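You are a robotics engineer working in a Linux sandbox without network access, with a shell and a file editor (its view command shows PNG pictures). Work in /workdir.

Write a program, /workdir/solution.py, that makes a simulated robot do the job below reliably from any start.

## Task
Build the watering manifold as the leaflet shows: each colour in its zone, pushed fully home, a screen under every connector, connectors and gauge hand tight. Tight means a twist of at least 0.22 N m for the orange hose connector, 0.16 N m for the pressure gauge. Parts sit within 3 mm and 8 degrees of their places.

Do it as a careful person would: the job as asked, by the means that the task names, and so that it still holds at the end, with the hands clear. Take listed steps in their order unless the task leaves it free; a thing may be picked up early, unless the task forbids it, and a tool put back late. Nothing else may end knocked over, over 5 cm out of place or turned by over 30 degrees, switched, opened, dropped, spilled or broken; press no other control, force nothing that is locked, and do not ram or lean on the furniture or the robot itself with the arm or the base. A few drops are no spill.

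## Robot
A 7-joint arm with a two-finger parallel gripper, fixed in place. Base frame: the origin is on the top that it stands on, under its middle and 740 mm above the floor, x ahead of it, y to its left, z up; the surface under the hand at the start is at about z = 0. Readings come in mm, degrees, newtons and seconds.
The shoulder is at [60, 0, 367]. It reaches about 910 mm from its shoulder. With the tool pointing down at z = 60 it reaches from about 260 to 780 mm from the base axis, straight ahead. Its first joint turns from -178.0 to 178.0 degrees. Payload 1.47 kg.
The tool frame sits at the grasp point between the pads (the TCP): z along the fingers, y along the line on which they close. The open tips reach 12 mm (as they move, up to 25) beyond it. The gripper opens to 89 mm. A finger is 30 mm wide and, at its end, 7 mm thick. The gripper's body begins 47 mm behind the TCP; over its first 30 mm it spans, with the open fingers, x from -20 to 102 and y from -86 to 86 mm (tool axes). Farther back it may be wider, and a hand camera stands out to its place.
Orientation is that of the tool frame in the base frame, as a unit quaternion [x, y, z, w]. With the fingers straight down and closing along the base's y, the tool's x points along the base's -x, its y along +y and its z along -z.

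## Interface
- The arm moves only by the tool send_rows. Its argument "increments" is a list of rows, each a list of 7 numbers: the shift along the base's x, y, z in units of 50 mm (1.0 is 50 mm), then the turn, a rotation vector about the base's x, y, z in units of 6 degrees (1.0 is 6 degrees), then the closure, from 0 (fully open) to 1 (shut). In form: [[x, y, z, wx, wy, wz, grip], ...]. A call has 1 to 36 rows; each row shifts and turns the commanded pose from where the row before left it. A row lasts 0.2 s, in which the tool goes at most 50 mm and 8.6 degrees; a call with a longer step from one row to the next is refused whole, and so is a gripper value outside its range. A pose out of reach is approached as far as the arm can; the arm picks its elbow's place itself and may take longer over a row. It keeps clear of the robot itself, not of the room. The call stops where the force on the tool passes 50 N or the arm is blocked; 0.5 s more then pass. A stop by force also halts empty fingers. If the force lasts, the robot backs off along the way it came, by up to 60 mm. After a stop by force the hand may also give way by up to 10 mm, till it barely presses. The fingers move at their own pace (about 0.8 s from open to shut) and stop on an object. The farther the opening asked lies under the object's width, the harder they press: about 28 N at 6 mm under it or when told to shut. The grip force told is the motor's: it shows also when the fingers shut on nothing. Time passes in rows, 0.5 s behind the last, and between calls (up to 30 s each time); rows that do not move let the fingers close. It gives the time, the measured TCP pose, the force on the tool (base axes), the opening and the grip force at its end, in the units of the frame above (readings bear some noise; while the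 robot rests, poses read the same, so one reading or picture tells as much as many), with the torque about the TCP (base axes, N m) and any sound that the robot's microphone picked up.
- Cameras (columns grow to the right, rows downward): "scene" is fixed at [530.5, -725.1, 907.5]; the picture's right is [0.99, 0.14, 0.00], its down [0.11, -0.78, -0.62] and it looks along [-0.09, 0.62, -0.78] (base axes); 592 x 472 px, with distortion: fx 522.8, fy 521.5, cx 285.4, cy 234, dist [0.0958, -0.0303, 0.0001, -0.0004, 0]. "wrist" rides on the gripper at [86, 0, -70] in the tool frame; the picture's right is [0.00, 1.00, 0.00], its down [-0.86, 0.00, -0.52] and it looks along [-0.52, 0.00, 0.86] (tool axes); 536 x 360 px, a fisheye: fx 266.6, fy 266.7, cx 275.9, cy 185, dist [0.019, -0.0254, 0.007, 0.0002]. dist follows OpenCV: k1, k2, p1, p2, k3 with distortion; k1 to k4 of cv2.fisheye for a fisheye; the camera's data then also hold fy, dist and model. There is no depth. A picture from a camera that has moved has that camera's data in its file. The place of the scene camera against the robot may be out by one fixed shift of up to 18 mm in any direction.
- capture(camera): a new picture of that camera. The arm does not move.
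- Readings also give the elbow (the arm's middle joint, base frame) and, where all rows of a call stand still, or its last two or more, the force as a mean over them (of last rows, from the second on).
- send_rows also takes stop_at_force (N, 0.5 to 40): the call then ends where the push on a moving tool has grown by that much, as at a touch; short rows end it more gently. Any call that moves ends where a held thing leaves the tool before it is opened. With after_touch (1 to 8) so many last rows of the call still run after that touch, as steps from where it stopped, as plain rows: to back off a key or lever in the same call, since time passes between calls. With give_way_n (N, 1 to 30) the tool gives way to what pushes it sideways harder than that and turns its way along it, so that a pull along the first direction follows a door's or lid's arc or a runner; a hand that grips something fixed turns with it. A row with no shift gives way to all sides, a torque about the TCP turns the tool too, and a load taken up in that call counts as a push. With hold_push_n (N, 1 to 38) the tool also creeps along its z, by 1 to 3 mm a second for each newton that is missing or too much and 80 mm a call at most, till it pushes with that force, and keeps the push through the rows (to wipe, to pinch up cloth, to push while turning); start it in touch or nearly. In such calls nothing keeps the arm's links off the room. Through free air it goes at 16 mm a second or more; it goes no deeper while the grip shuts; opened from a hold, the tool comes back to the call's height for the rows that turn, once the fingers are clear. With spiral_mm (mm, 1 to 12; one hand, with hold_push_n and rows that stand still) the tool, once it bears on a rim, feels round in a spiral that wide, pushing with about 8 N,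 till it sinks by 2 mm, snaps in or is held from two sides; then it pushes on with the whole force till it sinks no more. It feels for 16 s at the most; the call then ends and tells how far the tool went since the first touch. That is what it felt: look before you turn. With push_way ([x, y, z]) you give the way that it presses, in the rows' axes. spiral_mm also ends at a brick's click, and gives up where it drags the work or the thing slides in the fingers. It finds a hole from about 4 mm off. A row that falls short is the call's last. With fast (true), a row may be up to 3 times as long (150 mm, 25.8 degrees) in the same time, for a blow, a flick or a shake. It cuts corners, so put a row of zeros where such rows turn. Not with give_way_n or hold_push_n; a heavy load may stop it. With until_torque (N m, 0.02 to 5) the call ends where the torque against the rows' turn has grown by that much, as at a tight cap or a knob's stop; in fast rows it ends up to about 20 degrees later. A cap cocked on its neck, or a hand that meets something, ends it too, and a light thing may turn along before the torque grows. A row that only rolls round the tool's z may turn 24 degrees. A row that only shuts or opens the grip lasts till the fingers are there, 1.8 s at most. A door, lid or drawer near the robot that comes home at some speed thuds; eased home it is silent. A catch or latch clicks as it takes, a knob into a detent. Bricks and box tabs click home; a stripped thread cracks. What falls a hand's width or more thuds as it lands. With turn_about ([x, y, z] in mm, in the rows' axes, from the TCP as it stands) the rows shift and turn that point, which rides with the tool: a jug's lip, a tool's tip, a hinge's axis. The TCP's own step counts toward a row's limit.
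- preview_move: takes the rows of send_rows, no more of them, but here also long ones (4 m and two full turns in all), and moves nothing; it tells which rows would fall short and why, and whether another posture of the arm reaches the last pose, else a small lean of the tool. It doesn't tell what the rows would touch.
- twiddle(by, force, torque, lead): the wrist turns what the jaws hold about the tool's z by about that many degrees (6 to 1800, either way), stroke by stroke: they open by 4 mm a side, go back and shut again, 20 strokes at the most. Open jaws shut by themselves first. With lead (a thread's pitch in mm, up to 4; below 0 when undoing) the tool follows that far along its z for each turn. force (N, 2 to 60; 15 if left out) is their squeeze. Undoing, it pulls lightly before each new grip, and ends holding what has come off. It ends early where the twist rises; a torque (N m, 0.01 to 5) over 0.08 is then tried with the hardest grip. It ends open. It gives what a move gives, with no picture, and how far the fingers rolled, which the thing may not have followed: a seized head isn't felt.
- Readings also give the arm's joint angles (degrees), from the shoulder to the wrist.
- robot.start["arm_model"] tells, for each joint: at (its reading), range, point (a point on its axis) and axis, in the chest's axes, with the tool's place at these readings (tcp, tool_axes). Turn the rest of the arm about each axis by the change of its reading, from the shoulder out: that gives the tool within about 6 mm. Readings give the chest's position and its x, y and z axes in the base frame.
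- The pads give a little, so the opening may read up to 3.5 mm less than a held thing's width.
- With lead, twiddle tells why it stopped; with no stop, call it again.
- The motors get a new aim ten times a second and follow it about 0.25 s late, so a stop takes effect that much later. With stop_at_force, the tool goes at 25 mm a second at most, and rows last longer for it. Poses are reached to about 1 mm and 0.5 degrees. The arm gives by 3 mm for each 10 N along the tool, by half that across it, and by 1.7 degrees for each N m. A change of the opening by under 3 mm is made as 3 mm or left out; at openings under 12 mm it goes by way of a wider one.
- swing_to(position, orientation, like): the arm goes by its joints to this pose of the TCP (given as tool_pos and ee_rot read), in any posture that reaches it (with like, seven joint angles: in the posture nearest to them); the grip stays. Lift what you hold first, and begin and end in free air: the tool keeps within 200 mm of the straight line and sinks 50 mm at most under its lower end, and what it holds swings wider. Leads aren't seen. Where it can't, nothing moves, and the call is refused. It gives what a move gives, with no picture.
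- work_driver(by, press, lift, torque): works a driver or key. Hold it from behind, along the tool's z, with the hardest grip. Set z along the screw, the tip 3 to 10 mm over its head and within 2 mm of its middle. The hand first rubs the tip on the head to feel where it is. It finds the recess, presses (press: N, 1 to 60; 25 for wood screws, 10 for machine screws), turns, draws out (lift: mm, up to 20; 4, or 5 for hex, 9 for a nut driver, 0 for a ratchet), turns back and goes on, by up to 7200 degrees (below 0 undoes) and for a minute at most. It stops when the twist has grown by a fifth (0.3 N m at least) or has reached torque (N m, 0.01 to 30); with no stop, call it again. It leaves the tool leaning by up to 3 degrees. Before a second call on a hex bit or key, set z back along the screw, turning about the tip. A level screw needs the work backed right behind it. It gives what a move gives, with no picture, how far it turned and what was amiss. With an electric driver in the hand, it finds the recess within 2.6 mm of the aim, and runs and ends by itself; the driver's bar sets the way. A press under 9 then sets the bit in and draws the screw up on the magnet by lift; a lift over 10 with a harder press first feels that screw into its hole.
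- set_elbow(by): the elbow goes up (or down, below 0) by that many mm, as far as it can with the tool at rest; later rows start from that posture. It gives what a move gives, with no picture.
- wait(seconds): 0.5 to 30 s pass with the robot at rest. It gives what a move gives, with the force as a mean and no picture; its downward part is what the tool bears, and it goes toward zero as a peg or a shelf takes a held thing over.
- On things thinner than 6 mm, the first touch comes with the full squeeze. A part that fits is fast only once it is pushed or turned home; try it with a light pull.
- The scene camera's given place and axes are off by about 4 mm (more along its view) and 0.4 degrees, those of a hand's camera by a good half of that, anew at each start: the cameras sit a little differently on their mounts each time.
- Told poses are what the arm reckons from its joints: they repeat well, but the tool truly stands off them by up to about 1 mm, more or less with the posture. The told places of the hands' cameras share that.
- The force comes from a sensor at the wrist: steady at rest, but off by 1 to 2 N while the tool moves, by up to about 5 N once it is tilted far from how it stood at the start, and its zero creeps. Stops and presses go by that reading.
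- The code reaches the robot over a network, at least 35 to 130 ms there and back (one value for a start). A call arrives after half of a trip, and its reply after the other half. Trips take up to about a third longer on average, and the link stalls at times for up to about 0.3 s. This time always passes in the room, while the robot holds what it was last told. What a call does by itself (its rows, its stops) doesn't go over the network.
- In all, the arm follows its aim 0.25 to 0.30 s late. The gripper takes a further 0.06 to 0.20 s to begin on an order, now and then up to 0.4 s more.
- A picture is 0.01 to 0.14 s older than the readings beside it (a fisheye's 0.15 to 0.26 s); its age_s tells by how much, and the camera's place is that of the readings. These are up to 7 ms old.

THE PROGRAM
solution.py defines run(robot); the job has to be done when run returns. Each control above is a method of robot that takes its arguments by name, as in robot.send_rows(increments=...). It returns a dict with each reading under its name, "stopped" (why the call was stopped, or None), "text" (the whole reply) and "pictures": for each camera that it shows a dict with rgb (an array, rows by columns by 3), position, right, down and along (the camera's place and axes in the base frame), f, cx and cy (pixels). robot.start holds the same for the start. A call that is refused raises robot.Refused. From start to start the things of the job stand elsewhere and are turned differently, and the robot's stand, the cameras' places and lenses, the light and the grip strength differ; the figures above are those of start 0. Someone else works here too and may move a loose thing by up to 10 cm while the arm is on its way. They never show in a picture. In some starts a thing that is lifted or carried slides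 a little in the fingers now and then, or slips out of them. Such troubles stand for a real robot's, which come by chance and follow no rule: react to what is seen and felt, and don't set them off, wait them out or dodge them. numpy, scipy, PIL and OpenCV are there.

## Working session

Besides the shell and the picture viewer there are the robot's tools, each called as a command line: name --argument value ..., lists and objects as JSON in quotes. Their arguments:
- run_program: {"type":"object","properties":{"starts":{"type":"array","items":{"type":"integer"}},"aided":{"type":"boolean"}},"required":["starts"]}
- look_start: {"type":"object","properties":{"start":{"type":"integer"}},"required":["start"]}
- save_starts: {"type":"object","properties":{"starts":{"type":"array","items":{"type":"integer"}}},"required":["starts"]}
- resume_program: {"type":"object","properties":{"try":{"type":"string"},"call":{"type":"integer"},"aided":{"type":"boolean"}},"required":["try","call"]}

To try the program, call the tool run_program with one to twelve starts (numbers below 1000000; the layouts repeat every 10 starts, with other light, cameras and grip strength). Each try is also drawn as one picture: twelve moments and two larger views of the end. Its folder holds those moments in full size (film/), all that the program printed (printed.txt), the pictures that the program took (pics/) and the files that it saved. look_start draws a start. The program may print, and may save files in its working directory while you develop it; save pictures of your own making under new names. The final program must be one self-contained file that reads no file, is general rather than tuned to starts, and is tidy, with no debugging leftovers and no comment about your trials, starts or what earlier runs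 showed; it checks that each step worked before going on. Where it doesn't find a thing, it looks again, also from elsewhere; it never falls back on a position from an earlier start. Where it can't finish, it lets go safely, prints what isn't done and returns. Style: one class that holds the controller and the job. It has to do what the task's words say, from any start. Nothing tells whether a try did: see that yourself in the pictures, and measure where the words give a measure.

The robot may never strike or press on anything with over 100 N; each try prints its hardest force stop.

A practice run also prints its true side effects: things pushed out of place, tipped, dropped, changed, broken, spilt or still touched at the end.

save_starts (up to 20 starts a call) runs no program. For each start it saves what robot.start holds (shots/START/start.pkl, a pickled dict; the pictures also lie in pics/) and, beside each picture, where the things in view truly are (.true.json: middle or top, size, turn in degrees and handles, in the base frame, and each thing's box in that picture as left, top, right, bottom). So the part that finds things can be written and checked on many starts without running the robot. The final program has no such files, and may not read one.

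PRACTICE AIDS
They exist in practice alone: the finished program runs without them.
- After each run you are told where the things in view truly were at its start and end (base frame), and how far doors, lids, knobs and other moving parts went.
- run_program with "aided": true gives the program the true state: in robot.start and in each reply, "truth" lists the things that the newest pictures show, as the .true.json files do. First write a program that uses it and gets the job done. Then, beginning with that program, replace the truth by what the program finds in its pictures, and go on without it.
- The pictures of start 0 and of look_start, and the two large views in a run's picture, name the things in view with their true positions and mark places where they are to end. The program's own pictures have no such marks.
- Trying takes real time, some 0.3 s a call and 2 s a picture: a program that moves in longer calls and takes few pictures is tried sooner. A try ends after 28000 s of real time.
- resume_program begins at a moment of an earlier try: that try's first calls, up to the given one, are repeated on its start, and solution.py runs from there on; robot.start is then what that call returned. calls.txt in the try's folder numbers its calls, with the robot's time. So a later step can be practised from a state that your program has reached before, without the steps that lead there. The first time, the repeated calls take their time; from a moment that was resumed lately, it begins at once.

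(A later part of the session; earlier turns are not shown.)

```bash
cd /workdir && ls && ls dev src && wc -l src/*.py && cat dev/x_sw.py dev/t59.py dev/mk.sh dev/x_log.py
```

```text
__pycache__
dev
pics
runs
shots
solution.py
src
start0
v
dev:
base0.py
col.py
ed.py
geo.py
kin0.py
last.sh
leaf.py
lg.sh
m1.py
m2.py
m3.py
mk.sh
mont.py
off.py
sim.py
t1.py
t10.py
t11.py
t12.py
t13.py
t14.py
t15.py
t16.py
t17.py
t18.py
t19.py
t2.py
t20.py
t21.py
t22.py
t23.py
t24.py
t25.py
t26.py
t27.py
t28.py
t29.py
t3.py
t30.py
t31.py
t32.py
t33.py
t34.py
t35.py
t36.py
t37.py
t38.py
t39.py
t4.py
t40.py
t41.py
t5.py
t50.py
t51.py
t52.py
t53.py
t54.py
t55.py
t56.py
t57.py
t58.py
t59.py
t6.py
t7.py
t8.py
t9.py
wrap.py
x_carve.py
x_collect.py
x_common.py
x_drop.py
x_log.py
x_r.py
x_sw.py
x_t.py
x_tip.py
xt.sh

src:
00_head.py
05_const.py
08_init.py
10_arm.py
20_move.py
25_shapes.py
30_see.py
40_find.py
45_survey.py
50_hold.py
60_fit.py
70_job.py
   80 src/00_head.py
   40 src/05_const.py
   18 src/08_init.py
  129 src/10_arm.py
  220 src/20_move.py
  113 src/25_shapes.py
  227 src/30_see.py
   97 src/40_find.py
  153 src/45_survey.py
  273 src/50_hold.py
  216 src/60_fit.py
   73 src/70_job.py
 1639 total

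import pickle
def run(robot):
    b = Builder(robot); rnd = np.random.default_rng(int(b.pose[0, 3] * 10)); out = []
    solids = b.stand() + [b.solid(shift(z=-500), (3e3, 3e3, 780)), b.solid(shift(287, -490) @ turn(Z, -90) @ shift(0, 850), (3e3, 500, 3e3))]
    balls = b.riding()
    def room(q): return np.minimum(b.arm_room(q, solids), b.hand_room(b.links(q)[1], balls, solids))
    share = np.linspace(0, 1, 15)[:, None]
    while len(out) < 500:
        for tries in range(3000):
            q = np.clip(b.joints + rnd.normal(0, 35, 7) + 0.15 * (np.array([-50, -10, 0, 115, 0, 10, 0]) - b.joints), b.low + 4, b.high - 4)
            Q = b.joints + share * (q - b.joints); path = b.links(Q)[1][:, :3, 3]
            bow = np.linalg.norm(path - path[0] - share * (path[-1] - path[0]), axis=1).max()
            sink = min(path[0, 2], path[-1, 2]) - path[:, 2].min(); r = room(Q)
            if np.abs(q - b.joints).max() < 110 and bow < 120 and sink < 25 and r.min() >= min(15, r[0]) and r[-1] > 15: break
        else: break
        q0 = b.joints
        try: b.swing(q); res = 'ok'
        except Setback as e: res = str(e)
        except robot.Refused as e: res = 'refused ' + str(e)
        out.append((q0, q, b.joints, res, bow, sink, b.arm_room(Q, solids[-2:]).min()))
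    pickle.dump(out, open('sw.pkl', 'wb')); print(len(out))
from off import *
b=Builder(Mock(4)); out=pickle.load(open(sorted(glob.glob('/workdir/runs/*/sw.pkl'))[-1],'rb'))
dev=np.array([np.abs(o[2]-o[1]).max() for o in out]); print(np.histogram(dev,[0,1,2,4,8,20,400])[0])
for o,d in zip(out,dev):
    if d>6 or o[3]!='ok':
        sv=np.linalg.svd(b.jacobian(*b.links(o[1][None])),compute_uv=False)[0,-1]
        print(o[0].round().astype(int),o[1].round().astype(int),(o[2]-o[1]).round().astype(int),o[3][:60],'bow %d sink %d room %d strain %.1f sv %.2f'%(*o[4:],b.strain(o[1][None])[0],sv))
#!/bin/bash
cd /workdir; cat src/*.py $@ > solution.py; python3 -m py_compile solution.py && python3 -m pyflakes solution.py 2>/dev/null | head; wc -l solution.py

# ---- dev logging
import pickle, time, traceback, functools
np.set_printoptions(precision=1, suppress=True, linewidth=200)
NAMES={'filter screen':'screen','orange hose connector':'connector','pressure gauge':'gauge','red shut-off valve':'red valve','blue shut-off valve':'blue valve','green shut-off valve':'green valve'}
def run(robot):
    import builtins
    b = Builder(robot); rec = []; F = open('log.txt', 'w'); depth = [0]; calls = [0]; out = builtins.print
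    b.reply = robot.start; note = b.note
    def noted(r): b.reply = r; return note(r)
    b.note = noted
    def L(*a):
        out('%4d %6.1f' % (calls[0], b.reply['clock']), '  ' * depth[0], *a, file=F); F.flush()
    def P(*a):
        L('!!', *a); out(calls[0], *a)
    globals()['print'] = P
    for name in ('send_rows', 'swing_to', 'wait', 'capture', 'twiddle'):
        def wrapped(f=getattr(robot, name), name=name, **k):
            calls[0] += 1; r = f(**k)
            if name == 'send_rows' and (len(k) > 1 or r['stopped']) or r.get('heard') or r.get('stopped'):
                L('.', name[:4], {a: v for a, v in k.items() if a not in ('increments', 'position', 'like', 'orientation', 'turn_about')}, r['tool_pos'], 'F', r['contact_force'], 'T', r['torque'], 'gap', r['finger_gap'], 'j7', r['joint angles'][6], r.get('heard') or '', str(r['stopped'] or '')[:70])
            return r
        setattr(robot, name, wrapped)
    truth = {}
    def look():
        b.note(robot.wait(seconds=0.5)); r = robot.capture(camera="wrist")
        v = b.view(r["pictures"]["wrist"], b.mount); v.tool, v.gap, v.joints = b.pose, b.gap, b.joints
        rec.append(dict(pic=r["pictures"]["wrist"], tool=b.pose, gap=b.gap, joints=b.joints, truth=r.get("truth"), call=calls[0], M=b.manifold, mount=b.mount, leaflet=b.leaflet,
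                        held=b.held and (b.held.kind, b.in_hand), loose=[(p.kind, p.pose) for p in b.loose], fitted=[(p.kind, p.pose) for p in b.fitted]))
        truth['now'] = r.get('truth') or []
        return v
    b.look = look
    def against(kind, pose):
        c = apply(pose, ((7 if 'valve' in kind else 0), 0, b.shapes[kind].length / 2))
        T = [t for t in truth.get('now', []) if NAMES.get(t['name'], t['name']) == kind]
        s = '%s M%s tilt %.0f' % (kind, apply(inverse(b.manifold), c), angle(pose[:3, 2], Z))
        if T:
            t = min(T, key=lambda t: np.linalg.norm(t['centre'] - c)); s += ' err %s truetilt %s yaw %s' % (c - t['centre'], t['tilt'], t['yaw'])
        return s
    def trace(name, after=None):
        f = getattr(b, name)
        def g(*a, **k):
            L(name, *[x if isinstance(x, (str, int, float)) else getattr(x, 'kind', '') for x in a]); depth[0] += 1
            try:
                r = f(*a, **k)
                if after: L('->', after(r, *a))
                return r
            finally: depth[0] -= 1
        setattr(b, name, g)
    def plan(r, part, *a):
        if not r: return None
        way, q, ih, w, op = r.way, r.posture, r.in_hand, r.width, r.opening; h = inverse(ih)
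        return 'lean %d b%d s%d w%d+%d room %.1f q %s' % (angle(way[2, :3, 2], -Z), angle(h[:3, 2], -Z), apply(h, (0, 0, b.tip(w)))[2], w, op - w, b.hand_room(way[:3], b.riding(op), b.solids(part)).min(), q.round())
    val = lambda r, *a: round(float(r), 2)
    for name in ('fit', 'hunt', 'set_down', 'bring', 'screw_home', 'align', 'let_go', 'carry', 'plan_pinch'):
        if hasattr(b, name): trace(name)
    for name in ('press', 'feel', 'holds_fast'): trace(name, val)
    def rel():
        if not robot.start.get('truth'): return ''
        T = [t for t in robot.capture(camera='wrist').get('truth') or [] if np.linalg.norm(np.array(t['centre'][:2]) - b.pose[:2, 3]) < 25 and t['centre'][2] > 60]
        d = {t['name'].split()[-1][0]: t['yaw'] for t in T}
        return (d['v'] - d['c']) % 360 if 'v' in d and 'c' in d else None
    tighten = b.tighten
    def tight(*a):
        r0 = rel(); c0 = calls[0]; r = tighten(*a); L('tighten', a, '-> %.2f' % r, 'calls', calls[0] - c0, 'rel', r0, rel()); return r
    b.tighten = tight
    send = b.send
    def logged(rows, **k):
        r = send(rows, **k)
        if not k and len(rows) in (3, 4) and np.any(rows[0]) and not np.any(rows[-1]): L(':', np.array(rows[0]), b.reply['tool_pos'], 'F', b.force, 'Tz', b.twist)
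        return r
    b.send = logged
    trace('measure_handle', lambda r, v: '%.1f true %s' % (r, [round(wrap(t['yaw'] - heading(b.manifold[:, 0]))) for t in truth['now'] if NAMES.get(t['name']) == v.kind]))
    trace('survey', lambda r: '%s %s\n' % (b.between(np.eye(4), b.manifold), b.between(np.eye(4), b.mount)) + ' '.join('%s:%.2f' % (p.kind, p.score) for p in b.loose))
    trace('examine', lambda r, *a: against(r.kind, r.pose))
    trace('plan_grasp', plan)
    trace('grasp', lambda r, *a: 'gap %.1f' % b.gap)
    trace('has_slid', lambda r: '%s %s' % (r, against(b.held.kind, b.pose @ b.in_hand)))
    t0 = time.process_time()
    try: b.build()
    except Exception: L(traceback.format_exc()); out(traceback.format_exc()[-600:])
    finally:
        pickle.dump(dict(start=robot.start, rec=rec), open('rec.pkl', 'wb'))
        out('calls', calls[0], 'clock', b.reply['clock'], 'cpu %.0f' % (time.process_time() - t0))
```

```bash
cd /workdir && cat src/00_head.py src/05_const.py src/08_init.py src/10_arm.py
```

```text
"""Builds the three-zone watering manifold: gauge and risers, valves, screens, connectors.

Lengths are in mm and angles in degrees. A pose is a 4 x 4 matrix in the base frame.
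A part's own z axis runs from its lower end to its upper end, as it is to be fitted;
a valve's x axis points to its handle. The manifold's frame lies on the table under
its middle: x from zone 1 to the gauge, y away from the labels, z up.
"""
from types import SimpleNamespace

import cv2
import numpy as np
from scipy.optimize import least_squares
from scipy.sparse.csgraph import dijkstra
from scipy.spatial.transform import Rotation

X, Y, Z = np.eye(3)


def unit(v):
    v = np.asarray(v, float)
    return v / np.maximum(np.linalg.norm(v, axis=-1, keepdims=True), 1e-9)


def shift(x=0.0, y=0.0, z=0.0):
    """The pose of a shift; arrays give arrays of poses, here and below."""
    place = np.stack(np.broadcast_arrays(x, y, z), -1)
    pose = np.zeros(place.shape[:-1] + (4, 4)) + np.eye(4)
    pose[..., :3, 3] = place
    return pose


def turn(axis, degrees=1.0):
    spin = np.asarray(axis, float) * np.asarray(degrees, float)[..., None]
    pose = np.zeros(spin.shape[:-1] + (4, 4)) + np.eye(4)
    pose[..., :3, :3] = Rotation.from_rotvec(spin.reshape(-1, 3), degrees=True).as_matrix().reshape(spin.shape + (3,))
    return pose


def moved(pose, centre, twists):
    """A pose after shifts, and turns about a centre, given as (..., 6)."""
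    twists = np.asarray(twists, float)
    return shift(*np.moveaxis(centre + twists[..., :3], -1, 0)) @ turn(twists[..., 3:]) @ shift(*-centre) @ pose


def apply(pose, points):
    points = np.asarray(points, float)
    origin = pose[..., :3, 3] if points.ndim == 1 else pose[..., None, :3, 3]
    return points @ np.swapaxes(pose[..., :3, :3], -1, -2) + origin


def inverse(pose):
    return np.linalg.inv(pose)


def angle(a, b):
    return np.degrees(np.arccos(np.clip(np.sum(unit(a) * unit(b), axis=-1), -1, 1)))


def heading(v):
    return np.degrees(np.arctan2(v[1], v[0]))


def wrap(degrees):
    return (degrees + 180) % 360 - 180


def grid(*ranges):
    """All combinations of the values, as one flat array for each range."""
    return [a.ravel() for a in np.meshgrid(*ranges, indexing="ij")]


def hand(place, azimuth, lean=0.0):
    """Tool pose at a place: fingers down, or leaning to point along the azimuth, the camera behind them."""
    return shift(*place) @ turn(Z, azimuth) @ turn(Y, 180 - np.asarray(lean))


class Setback(Exception):
    """A step did not work out; it may be tried again."""


class Builder:
    """The controller and the job."""

    FULL_GAP = 88.8
    # Balls that enclose the arm's links with all joints at zero: link, centre from the chest, radius.
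    ARM_BALLS = [(1, 60, 0, -90, 60), (1, 60, 0, -10, 62),
                 (2, 60, 70, 10, 65), (2, 60, 65, 100, 65), (2, 60, 30, 180, 70), (3, 80, 5, 260, 65),
                 (4, 112, 20, 293, 60), (4, 112, -70, 293, 62), (4, 45, -70, 365, 65), (4, 35, 0, 385, 58),
                 (4, 35, 0, 445, 54), (5, 35, -5, 495, 52), (5, 35, -60, 565, 42), (5, 35, -48, 635, 52),
                 (5, 35, 15, 635, 52), (6, -41, 0, 632, 52), (6, -41, 0, 685, 46)]
    # The same for the gripper's body and its camera, in the tool frame.
    HAND_BALLS = [(0, 0, -170, 46), (0, -12, -135, 41), (0, 12, -135, 41), (2, -22, -100, 37), (2, 22, -100, 37),
                  (4, -32, -66, 26), (4, 0, -66, 26), (4, 32, -66, 26), (-36, 0, -88, 24), (-36, 0, -104, 24),
                  (92, 0, -76, 24), (66, 0, -96, 13), (48, 0, -110, 13)]

    PORTS = (-120, -40, 40, 120)  # x of the three zones and of the gauge's port
    RIM = 72.0  # height of their mouths
    LABEL_Y, LABEL_Z = -36.0, 15.2
    LEAFLET_LEAN = 26.8
    BENCH = ((-240, 50), (-240, -200), (0, -210), (210, -200), (210, 50), (0, 60))  # spots to look at
    RISERS = {"white": 62, "grey": 76, "purple": 90}  # with their lengths, in the order of the zones
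    # How far each part goes into what is under it: when home, while in the fingers, and at the least
    # before it is let go or turned; and the push that takes it that far.
    FITS = {"riser": SimpleNamespace(home=19, held=17, least=10, push=9),
            "valve": SimpleNamespace(home=19, held=15, least=7, push=13),
            "screen": SimpleNamespace(home=15.8, held=8, least=4, push=9),
            "connector": SimpleNamespace(home=12.7, held=10, least=2, push=9),
            "gauge": SimpleNamespace(home=10.5, held=8, least=0.2, push=9)}
    # The parts that are screwed on: the twist that counts as tight, the most turns that it can take to seat them,
    # and the push aside that keeps what is under them from turning along.
    THREADS = {"gauge": SimpleNamespace(tight=0.16, turns=7, aside=0),
               "connector": SimpleNamespace(tight=0.22, turns=4, aside=17)}
    VALVES = ("red", "blue", "green")
    # Strong colours: hue, its tolerance and least strength, in the plane of log(R/G) and log(B/G).
    HUES = {"red": (-10, 22, 0.4), "orange": (-53, 16, 0.52), "green": (-144, 30, 0.28),
            "blue": (132, 25, 0.33), "purple": (57, 28, 0.22)}
    COLOURS = (*HUES, "white", "grey", "pale", "black", "dark", "wood", None)
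    # Lightness and two contrasts of colour, from R, G and B.
    CHANNELS = np.array([[0.2, 0.2, 0.2], [1, -1, 0], [0.5, 0.5, -1]], np.float32).T

    def __init__(self, robot):
        self.robot, self.random = robot, np.random.default_rng(0)
        self.learn_arm()
        self.learn_shapes()
        self.loose, self.fitted = [], []
        self.held = self.in_hand = self.width = None  # the part in the fingers, its pose in the tool frame, its width
        self.retreat = None  # where the hand draws back to, while it is among things
        self.tops = {}  # for risers that have been tried the wrong way up: where their upper ends point
        self.misses = []  # poses of the tool at which a grasp failed
        self.trail = []  # the postures that the arm has last swung to
        self.dead_ends = []  # postures to which no way was found
        self.heard = ""
        self.note(robot.start)
        self.aim, self.closure = self.pose.copy(), float(np.clip(1 - self.gap / self.FULL_GAP, 0, 1))
        self.camera = inverse(self.pose) @ self.view(robot.start["pictures"]["wrist"]).told
        self.mount = np.eye(4)  # how the hand's camera truly sits, against its told place
        self.manifold = self.leaflet = None

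    # ---------------------------------------------------------------- the arm's geometry

    def learn_arm(self):
        """Takes the joints' axes, and the tool's pose, back to where all joints read zero."""
        model = self.robot.start["arm_model"]
        chest = shift(*self.robot.start["chest position"])
        points, axes = apply(chest, model["point"]), unit(model["axis"])
        tool = shift(*apply(chest, model["tcp"]))
        tool[:3, :3] = Rotation.from_matrix(np.array(model["tool_axes"]).T).as_matrix()
        for j in range(6, -1, -1):
            undo = shift(*points[j]) @ turn(axes[j], -model["at"][j]) @ shift(*-points[j])
            points[j:], axes[j:], tool = apply(undo, points[j:]), axes[j:] @ undo[:3, :3].T, undo @ tool
        self.joint_points, self.joint_axes, self.tool_at_zero = points, axes, tool
        self.low, self.high = np.array(model["range"], float).T
        balls = np.array(self.ARM_BALLS, float)
        self.ball_link, self.ball_radius = balls[:, 0].astype(int) - 1, balls[:, 4]
        self.ball_centre = apply(chest, balls[:, 1:4])

    def links(self, joints):
        """For postures (n, 7): how each link has moved (n, 7, 4, 4), and the tool's poses."""
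        a = np.radians(joints)[:, :, None, None]
        cross = np.cross(np.eye(3), self.joint_axes[:, None, :])
        moves = np.zeros((len(joints), 7, 4, 4))
        moves[..., :3, :3] = np.eye(3) + np.sin(a) * cross + (1 - np.cos(a)) * (cross @ cross)
        moves[..., :3, 3] = self.joint_points - (moves[..., :3, :3] @ self.joint_points[..., None])[..., 0]
        moves[..., 3, 3] = 1
        for j in range(1, 7):
            moves[:, j] = moves[:, j - 1] @ moves[:, j]
        return moves, moves[:, 6] @ self.tool_at_zero

    def jacobian(self, moves, tools):
        """The tool's shift (in units of 300 mm) and turn for a turn of each joint."""
        axes = (moves[..., :3, :3] @ self.joint_axes[..., None])[..., 0]
        points = (moves[..., :3, :3] @ self.joint_points[..., None])[..., 0] + moves[..., :3, 3]
        return np.concatenate([np.cross(axes, tools[:, None, :3, 3] - points) / 300, axes], 2).transpose(0, 2, 1)

    def solve(self, poses, seeds, steps=40, settle=True):
        """Postures near the seeds that reach the poses, and which of them do."""
        joints = np.array(seeds, float)
        middle, half = (self.low + self.high) / 2, (self.high - self.low) / 2
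        for step in range(steps + 1):
            moves, tools = self.links(joints)
            spin = Rotation.from_matrix(poses[:, :3, :3] @ tools[:, :3, :3].transpose(0, 2, 1)).as_rotvec()
            error = np.hstack([(poses[:, :3, 3] - tools[:, :3, 3]) / 300, spin])
            if step == steps:
                return joints, np.abs(error).max(1) < 1e-3
            jac = self.jacobian(moves, tools)
            drift = -0.25 * ((joints - middle) / half) ** 7 * (settle and step < steps - 6)
            error = error / np.maximum(1, 2 * np.linalg.norm(error, axis=1, keepdims=True))
            wanted = error[..., None] - jac @ drift[..., None]
            change = jac.transpose(0, 2, 1) @ np.linalg.solve(jac @ jac.transpose(0, 2, 1) + 1e-3 * np.eye(6), wanted)
            change = np.degrees(change[..., 0] + drift)
            change /= np.maximum(1, np.abs(change).max(1, keepdims=True) / 30)
            joints = np.clip(joints + change, self.low + 2, self.high - 2)

    def spare_reach(self, tools):
        """How much longer the arm is than it has to be for each pose of the tool."""
        shoulder, elbow, wrist = self.joint_points[[1, 3, 5]]
        aside, _, behind = apply(inverse(self.tool_at_zero), wrist)
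        x, y, z = np.moveaxis(((shoulder - tools[..., None, :3, 3]) @ tools[..., :3, :3])[..., 0, :], -1, 0)
        length = np.linalg.norm(elbow - shoulder) + np.linalg.norm(wrist - elbow)
        return length - np.hypot(np.hypot(x, y) - abs(aside), z - behind)

    @staticmethod
    def tip(gap):
        """How far the fingertips reach beyond the TCP at an opening."""
        return np.sqrt(55 ** 2 - (gap / 2 - 9) ** 2) - 29.9

    def finger_balls(self, gap):
        """Balls that fill the two fingers and their knuckles, in the tool frame."""
        tip, side = self.tip(gap), gap / 2
        balls = [(x, side + r, tip - back, r) for back, r in ((3.5, 3.5), (11, 4), (20, 4.5), (30, 5.5))
                 for x in np.linspace(r - 15, 15 - r, 4)]
        balls += [(x, side + out, tip - 1, 1) for x in (-14, 14) for out in (1, 6)]
        balls += [(x, side + out, tip - back, 11) for out, back in ((14, 44), (27, 60)) for x in (-5, 5)]
        balls += [(0, (side + 61) / 2 + 8, (tip - 152) / 2, 16)]
        balls = np.array(balls, float)
        return np.vstack([balls, balls * [1, -1, 1, 1]])

    @staticmethod
    def solid(pose, half, radius=0.0):
        """A box about a pose, widened by a radius around its z axis: so also a cylinder."""
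        return np.r_[inverse(pose)[:3].ravel(), half, radius]

    @staticmethod
    def distance(centres, radii, solids, most=60.0):
        """Least distance, up to a most, of sets of balls (n, m, 3) from the solids, for each set."""
        def gaps(points, solid):
            place = solid[:12].reshape(3, 4)
            out = np.abs(place[:, :3] @ points + place[:, 3:]) - solid[12:15, None]
            wide = np.hypot(np.maximum(out[0], 0), np.maximum(out[1], 0)) + np.minimum(np.maximum(out[0], out[1]), 0)
            wide -= solid[15]
            return np.hypot(np.maximum(wide, 0), np.maximum(out[2], 0)) + np.minimum(np.maximum(wide, out[2]), 0)

        centres, nearest = centres.astype(np.float32), np.full(len(centres), most)
        middles = centres.mean(1)
        spans = (np.linalg.norm(centres - middles[:, None], axis=2) + radii).max(1)
        for solid in np.asarray(solids, np.float32):
            near = gaps(middles.T, solid) - spans < nearest
            if near.any():
                apart = gaps(centres[near].reshape(-1, 3).T, solid).reshape(near.sum(), -1) - radii
                nearest[near] = np.minimum(nearest[near], apart.min(1))
        return nearest

    def hand_room(self, poses, balls, solids, most=60.0):
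        """Least distance from the solids of balls that ride with the tool, at each pose."""
        groups = np.sign(balls[:, 1]) * (balls[:, 3] < 12) * (1 + (balls[:, 3] > 6))
        rooms = [self.distance(apply(poses.reshape(-1, 4, 4), group[:, :3]), group[:, 3], solids, most)
                 for group in (balls[groups == k] for k in np.unique(groups))]
        return np.min(rooms, 0).reshape(poses.shape[:-2])

    def arm_balls(self, joints):
        """The centres of the arm's balls, and the tool's pose, in each posture."""
        moves, tools = self.links(joints)
        moves = moves[:, self.ball_link]
        return (moves[..., :3, :3] @ self.ball_centre[..., None])[..., 0] + moves[..., :3, 3], tools

    def arm_room(self, joints, solids):
        """Least distance of the arm from the solids and from itself, in each posture."""
        arm, tools = self.arm_balls(joints)
        room = self.distance(arm[:, 3:], self.ball_radius[3:], solids)
        body = np.array(self.HAND_BALLS + [(0, -50, -30, 30), (0, 50, -30, 30)], float)
        centres = apply(tools, body[:, :3])
        for far, radii, near in ((centres, body[:, 3], slice(0, 12)),
                                 (arm[:, 12:], self.ball_radius[12:], slice(0, 5))):
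            apart = np.linalg.norm(far[:, :, None] - arm[:, None, near], axis=3)
            room = np.minimum(room, (apart - radii[:, None] - self.ball_radius[near]).min((1, 2)) + 10)
        return room
```

```bash
cd /workdir && cat src/20_move.py
```

```text
    # ---------------------------------------------------------------- moving

    def note(self, reply):
        """Keeps the readings of a reply."""
        self.pose = shift(*reply["tool_pos"])
        self.pose[:3, :3] = Rotation.from_quat(reply["ee_rot"]).as_matrix()
        self.joints = np.array(reply["joint angles"], float)
        self.force = np.array(reply["contact_force"], float)
        self.twist = reply["torque"][2]
        self.gap = reply["finger_gap"]
        self.heard += str(reply.get("heard", ""))
        if self.held is not None and (self.gap < 4 or "left the tool" in str(reply["stopped"])):
            kind, self.held, self.aim = self.held.kind, None, self.pose.copy()
            raise Setback(f"the {kind} slipped out of the fingers")
        return reply

    def send(self, rows, **options):
        """Sends rows of (shift in mm, turn in degrees); tells why they were stopped, if they were."""
        rows = np.asarray(rows, float).reshape(-1, 6)
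        for first in range(0, len(rows), 36):
            part = rows[first:first + 36]
            increments = [[*(row[:3] / 50).tolist(), *(row[3:] / 6).tolist(), self.closure] for row in part]
            reply = self.note(self.robot.send_rows(increments=increments, **options))
            for row in part:
                place = self.aim[:3, 3] + row[:3]
                self.aim = turn(row[3:]) @ self.aim
                self.aim[:3, 3] = place
            if reply["stopped"] or options.keys() - {"stop_at_force"} or np.abs(self.aim - self.pose).max() > 4:
                self.aim = self.pose.copy()
            if reply["stopped"]:
                return reply["stopped"]
        return None

    @staticmethod
    def between(start, end):
        """The shift and turn from one pose to another."""
        spin = Rotation.from_matrix(end[:3, :3] @ start[:3, :3].T).as_rotvec(degrees=True)
        return np.r_[end[:3, 3] - start[:3, 3], spin]

    def line(self, *poses, step=35.0, **options):
        """Straight moves through the poses."""
        rows, last = [], self.aim
        for pose in poses:
            change = self.between(last, pose)
            count = int(max(np.linalg.norm(change[:3]) / step, np.linalg.norm(change[3:]) / min(7.5, step))) + 1
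            rows += [change / count] * count
            last = pose
        return self.send(rows, **options)

    def glide(self, *poses, step=35.0):
        """Straight moves through free air."""
        stopped = self.line(*poses, step=step)
        if stopped:
            raise Setback(stopped)

    def trim(self, pose):
        """Takes up what the arm is left short of a pose that it was sent to."""
        for _ in range(2):
            change = self.between(self.pose, pose)
            if np.linalg.norm(change[:3]) < 0.45 and np.linalg.norm(change[3:]) < 0.35:
                break
            self.send([np.clip(change, -4, 4)])
        self.aim = pose

    def open_to(self, gap):
        closure = float(np.clip(1 - gap / self.FULL_GAP, 0, 1))
        if closure != self.closure:
            self.closure = closure
            self.send(np.zeros((3, 6)))

    def riding(self, gap=None):
        """Balls for all that rides with the tool: body, fingers and the held part."""
        balls = [self.HAND_BALLS, self.finger_balls(self.gap if gap is None else gap)]
        if self.held is not None and gap is None:
            balls.append(self.part_balls(self.held.kind, self.in_hand))
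        return np.vstack(balls)

    def follow(self, joints, ways):
        """The postures (n, m, 7) that the arm goes through along ways of poses (n, m, 4, 4), and which work."""
        track, good = [], np.ones(len(joints), bool)
        for k in range(ways.shape[1]):
            ahead, reached = self.solve(ways[:, k], joints, steps=6, settle=False)
            good &= reached & (np.abs(ahead - joints).max(1) < 25)
            joints = ahead
            track.append(joints)
        return np.stack(track, 1), good

    def strain(self, joints):
        """How awkward postures are: near the joints' limits, near a singularity, or twisted."""
        margin = np.minimum(joints - self.low, self.high - joints)
        least = np.linalg.svd(self.jacobian(*self.links(joints)), compute_uv=False)[:, -1]
        return ((np.maximum(0, 30 - margin) / 12) ** 2).sum(1) + (np.maximum(0, 0.25 - least) / 0.09) ** 2 \
            + (joints[:, 2] / 80) ** 2 + (joints[:, 4] / 130) ** 4 + (np.minimum(0, joints[:, 1] + 30) / 40) ** 2

    def choose(self, ways, costs, start=None, count=40):
        """Of ways (n, m, 4, 4) that suit the hand, the one that suits the arm best: cost, index, first posture."""
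        start = self.joints if start is None else start
        solids, best = self.solids(), None
        order = np.argsort(costs)
        order = order[np.isfinite(np.asarray(costs)[order])]
        order = order[self.random.random(len(order)) * np.arange(len(order)) < 200]  # ever fewer of the worse ones
        for first in range(0, len(order), count):
            if best is not None and best[0] < costs[order[first]] + 2.5:
                break
            index = np.repeat(order[first:first + count], 12)
            wrist = ways[index, 0, :3, 3] - 250 * ways[index, 0, :3, 2] - self.joint_points[0]
            seeds = self.random.normal([0, 10, 0, 115, 0, 45, 0], [10, 20, 30, 20, 55, 45, 90], (len(index), 7))
            seeds[:, 0] += heading(wrist.T) - 0.7 * seeds[:, 2]
            seeds[::12] = start
            joints, good = self.solve(ways[index, 0], np.clip(seeds, self.low + 15, self.high - 15))
            index, joints = index[good], joints[good]
            if not len(index):
                continue
            track, good = self.follow(joints, ways[index])
            flat = track.reshape(-1, 7)
            room = self.arm_room(flat, solids).reshape(len(index), -1).min(1)
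            total = np.asarray(costs)[index] + self.strain(flat).reshape(len(index), -1).max(1) \
                + (np.maximum(0, 50 - room) / 20) ** 2 + np.linalg.norm(joints - start, axis=1) / 200
            total += sum(10 * (np.abs(joints - posture)[:, :6].max(1) < 30) for posture in self.dead_ends)
            total[~good | (room < 10)] = np.inf
            k = np.argmin(total)
            if np.isfinite(total[k]) and (best is None or total[k] < best[0]):
                best = total[k], index[k], joints[k]
        return best

    def go(self, ways, costs):
        """Swings to the start of the best of the ways, and returns that way."""
        for _ in range(3):  # the postures are tried at random
            best = self.choose(ways, costs)
            if best is not None:
                self.travel(best[2])
                return ways[best[1]]
        raise Setback("the arm cannot get there")

    def fall(self, joints):
        """How badly a held part would fall in each posture: the higher the worse, and worst off the free table."""
        x, y, z = apply(inverse(self.manifold), self.links(joints)[1][:, :3, 3]).T
        return (z / 170) ** 4 + 4 * ((np.abs(x + 38) > 290) | (np.abs(y + 150) > 250))

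    def route(self, goal):
        """Postures to swing through on the way to a goal, clear of all that is known."""
        solids, balls = self.solids(), self.riding()

        def room(joints):
            return np.minimum(self.arm_room(joints, solids), self.hand_room(self.links(joints)[1], balls, solids))

        ends = np.array([self.joints, goal])
        end_room, end_tools = room(ends), self.links(ends)[1]

        def clear(a, b, margin=40):
            joints = a + np.linspace(0, 1, int(np.abs(b - a).max() / 3) + 3)[:, None] * (b - a)
            away = np.abs(joints[:, None] - ends).max(2)
            return np.all(room(joints) >= np.minimum(margin, (end_room - 3 + margin / 80 * away).min(1)))

        if clear(*ends):
            return [goal]
        exits = (60, 0), (130, 0), (220, 0), (20, 40), (60, 110)  # up, and back along the fingers
        lifted = np.array([shift(z=up) @ tool @ shift(z=-back) for up, back in exits for tool in end_tools])
        lifted = self.solve(lifted, np.tile(ends, (len(exits), 1)), steps=15)[0]
        for spread, margin in ((15, 40), (30, 40), (55, 30), (20, 20), (40, 15), (60, 15)):
            picks = self.random.integers(0, len(exits), (2, 70))
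            mix = self.random.random((70, 1))
            nodes = mix * lifted[2 * picks[0]] + (1 - mix) * lifted[2 * picks[1] + 1]
            nodes[20:] += self.random.normal(0, spread, (50, 7))
            nodes = np.clip(nodes, self.low + 22, self.high - 22)
            close_by = ends[picks[0, :20] % 2] + self.random.normal(0, spread / 3, (20, 7))
            close_by = np.clip(close_by, self.low + 8, self.high - 8)
            nodes = np.vstack([nodes[self.strain(nodes) < 8], close_by[:20 * (margin < 40)]])
            nodes = np.vstack([ends, lifted, *self.trail, nodes[room(nodes) > margin + 10]])
            cost = np.linalg.norm(nodes[:, None] - nodes, axis=2) + 30
            if self.held is not None:
                cost *= 1 + self.fall((nodes[:, None] + nodes).reshape(-1, 7) / 2).reshape(cost.shape)
            checked = {}
            for _ in range(400):
                length, before = dijkstra(cost, indices=1, return_predecessors=True)
                if not np.isfinite(length[0]):
                    break
                path = [0]
                while path[-1] != 1:
                    path.append(before[path[-1]])
                for a, b in zip(path, path[1:]):
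                    if (a, b) not in checked:
                        checked[a, b] = checked[b, a] = clear(nodes[a], nodes[b], margin)
                    if not checked[a, b]:
                        cost[a, b] = cost[b, a] = 0
                        break
                else:
                    return list(nodes[path[1:]])
        self.dead_ends.append(goal)
        raise Setback("no clear way for the arm")

    def travel(self, goal):
        """Swings the arm to a posture, and plans anew if it ends up in another one."""
        for _ in range(5):
            if all(self.swing_in_legs(posture) for posture in self.route(goal)):
                return
        raise Setback("the arm does not take the planned posture")

    def swing_in_legs(self, posture, depth=0):
        """Goes straight in the joints, in legs over which the tool neither bows out nor sinks far."""
        start, share = self.joints, np.linspace(0, 1, 9)[:, None]
        path = self.links(start + share * (posture - start))[1][:, :3, 3]
        bow = np.linalg.norm(path - path[0] - share * (path[-1] - path[0]), axis=1).max()
        sink = min(path[0, 2], path[-1, 2]) - path[:, 2].min()
        if np.abs(posture - start).max() < 110 and bow < 120 and sink < 25:
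            try:
                return self.swing(posture)
            except self.robot.Refused:
                pass
        return depth < 4 and all(self.swing_in_legs(part, depth + 1) for part in ((start + posture) / 2, posture))

    def swing(self, posture):
        tool = self.links(posture[None])[1][0]
        reply = self.note(self.robot.swing_to(position=tool[:3, 3].tolist(), like=posture.tolist(),
                                              orientation=Rotation.from_matrix(tool[:3, :3]).as_quat().tolist()))
        self.aim, self.trail = self.pose.copy() if reply["stopped"] else tool, [*self.trail[-5:], posture]
        if reply["stopped"]:
            raise Setback(reply["stopped"])
        return np.abs(self.joints - posture).max() < 20
```

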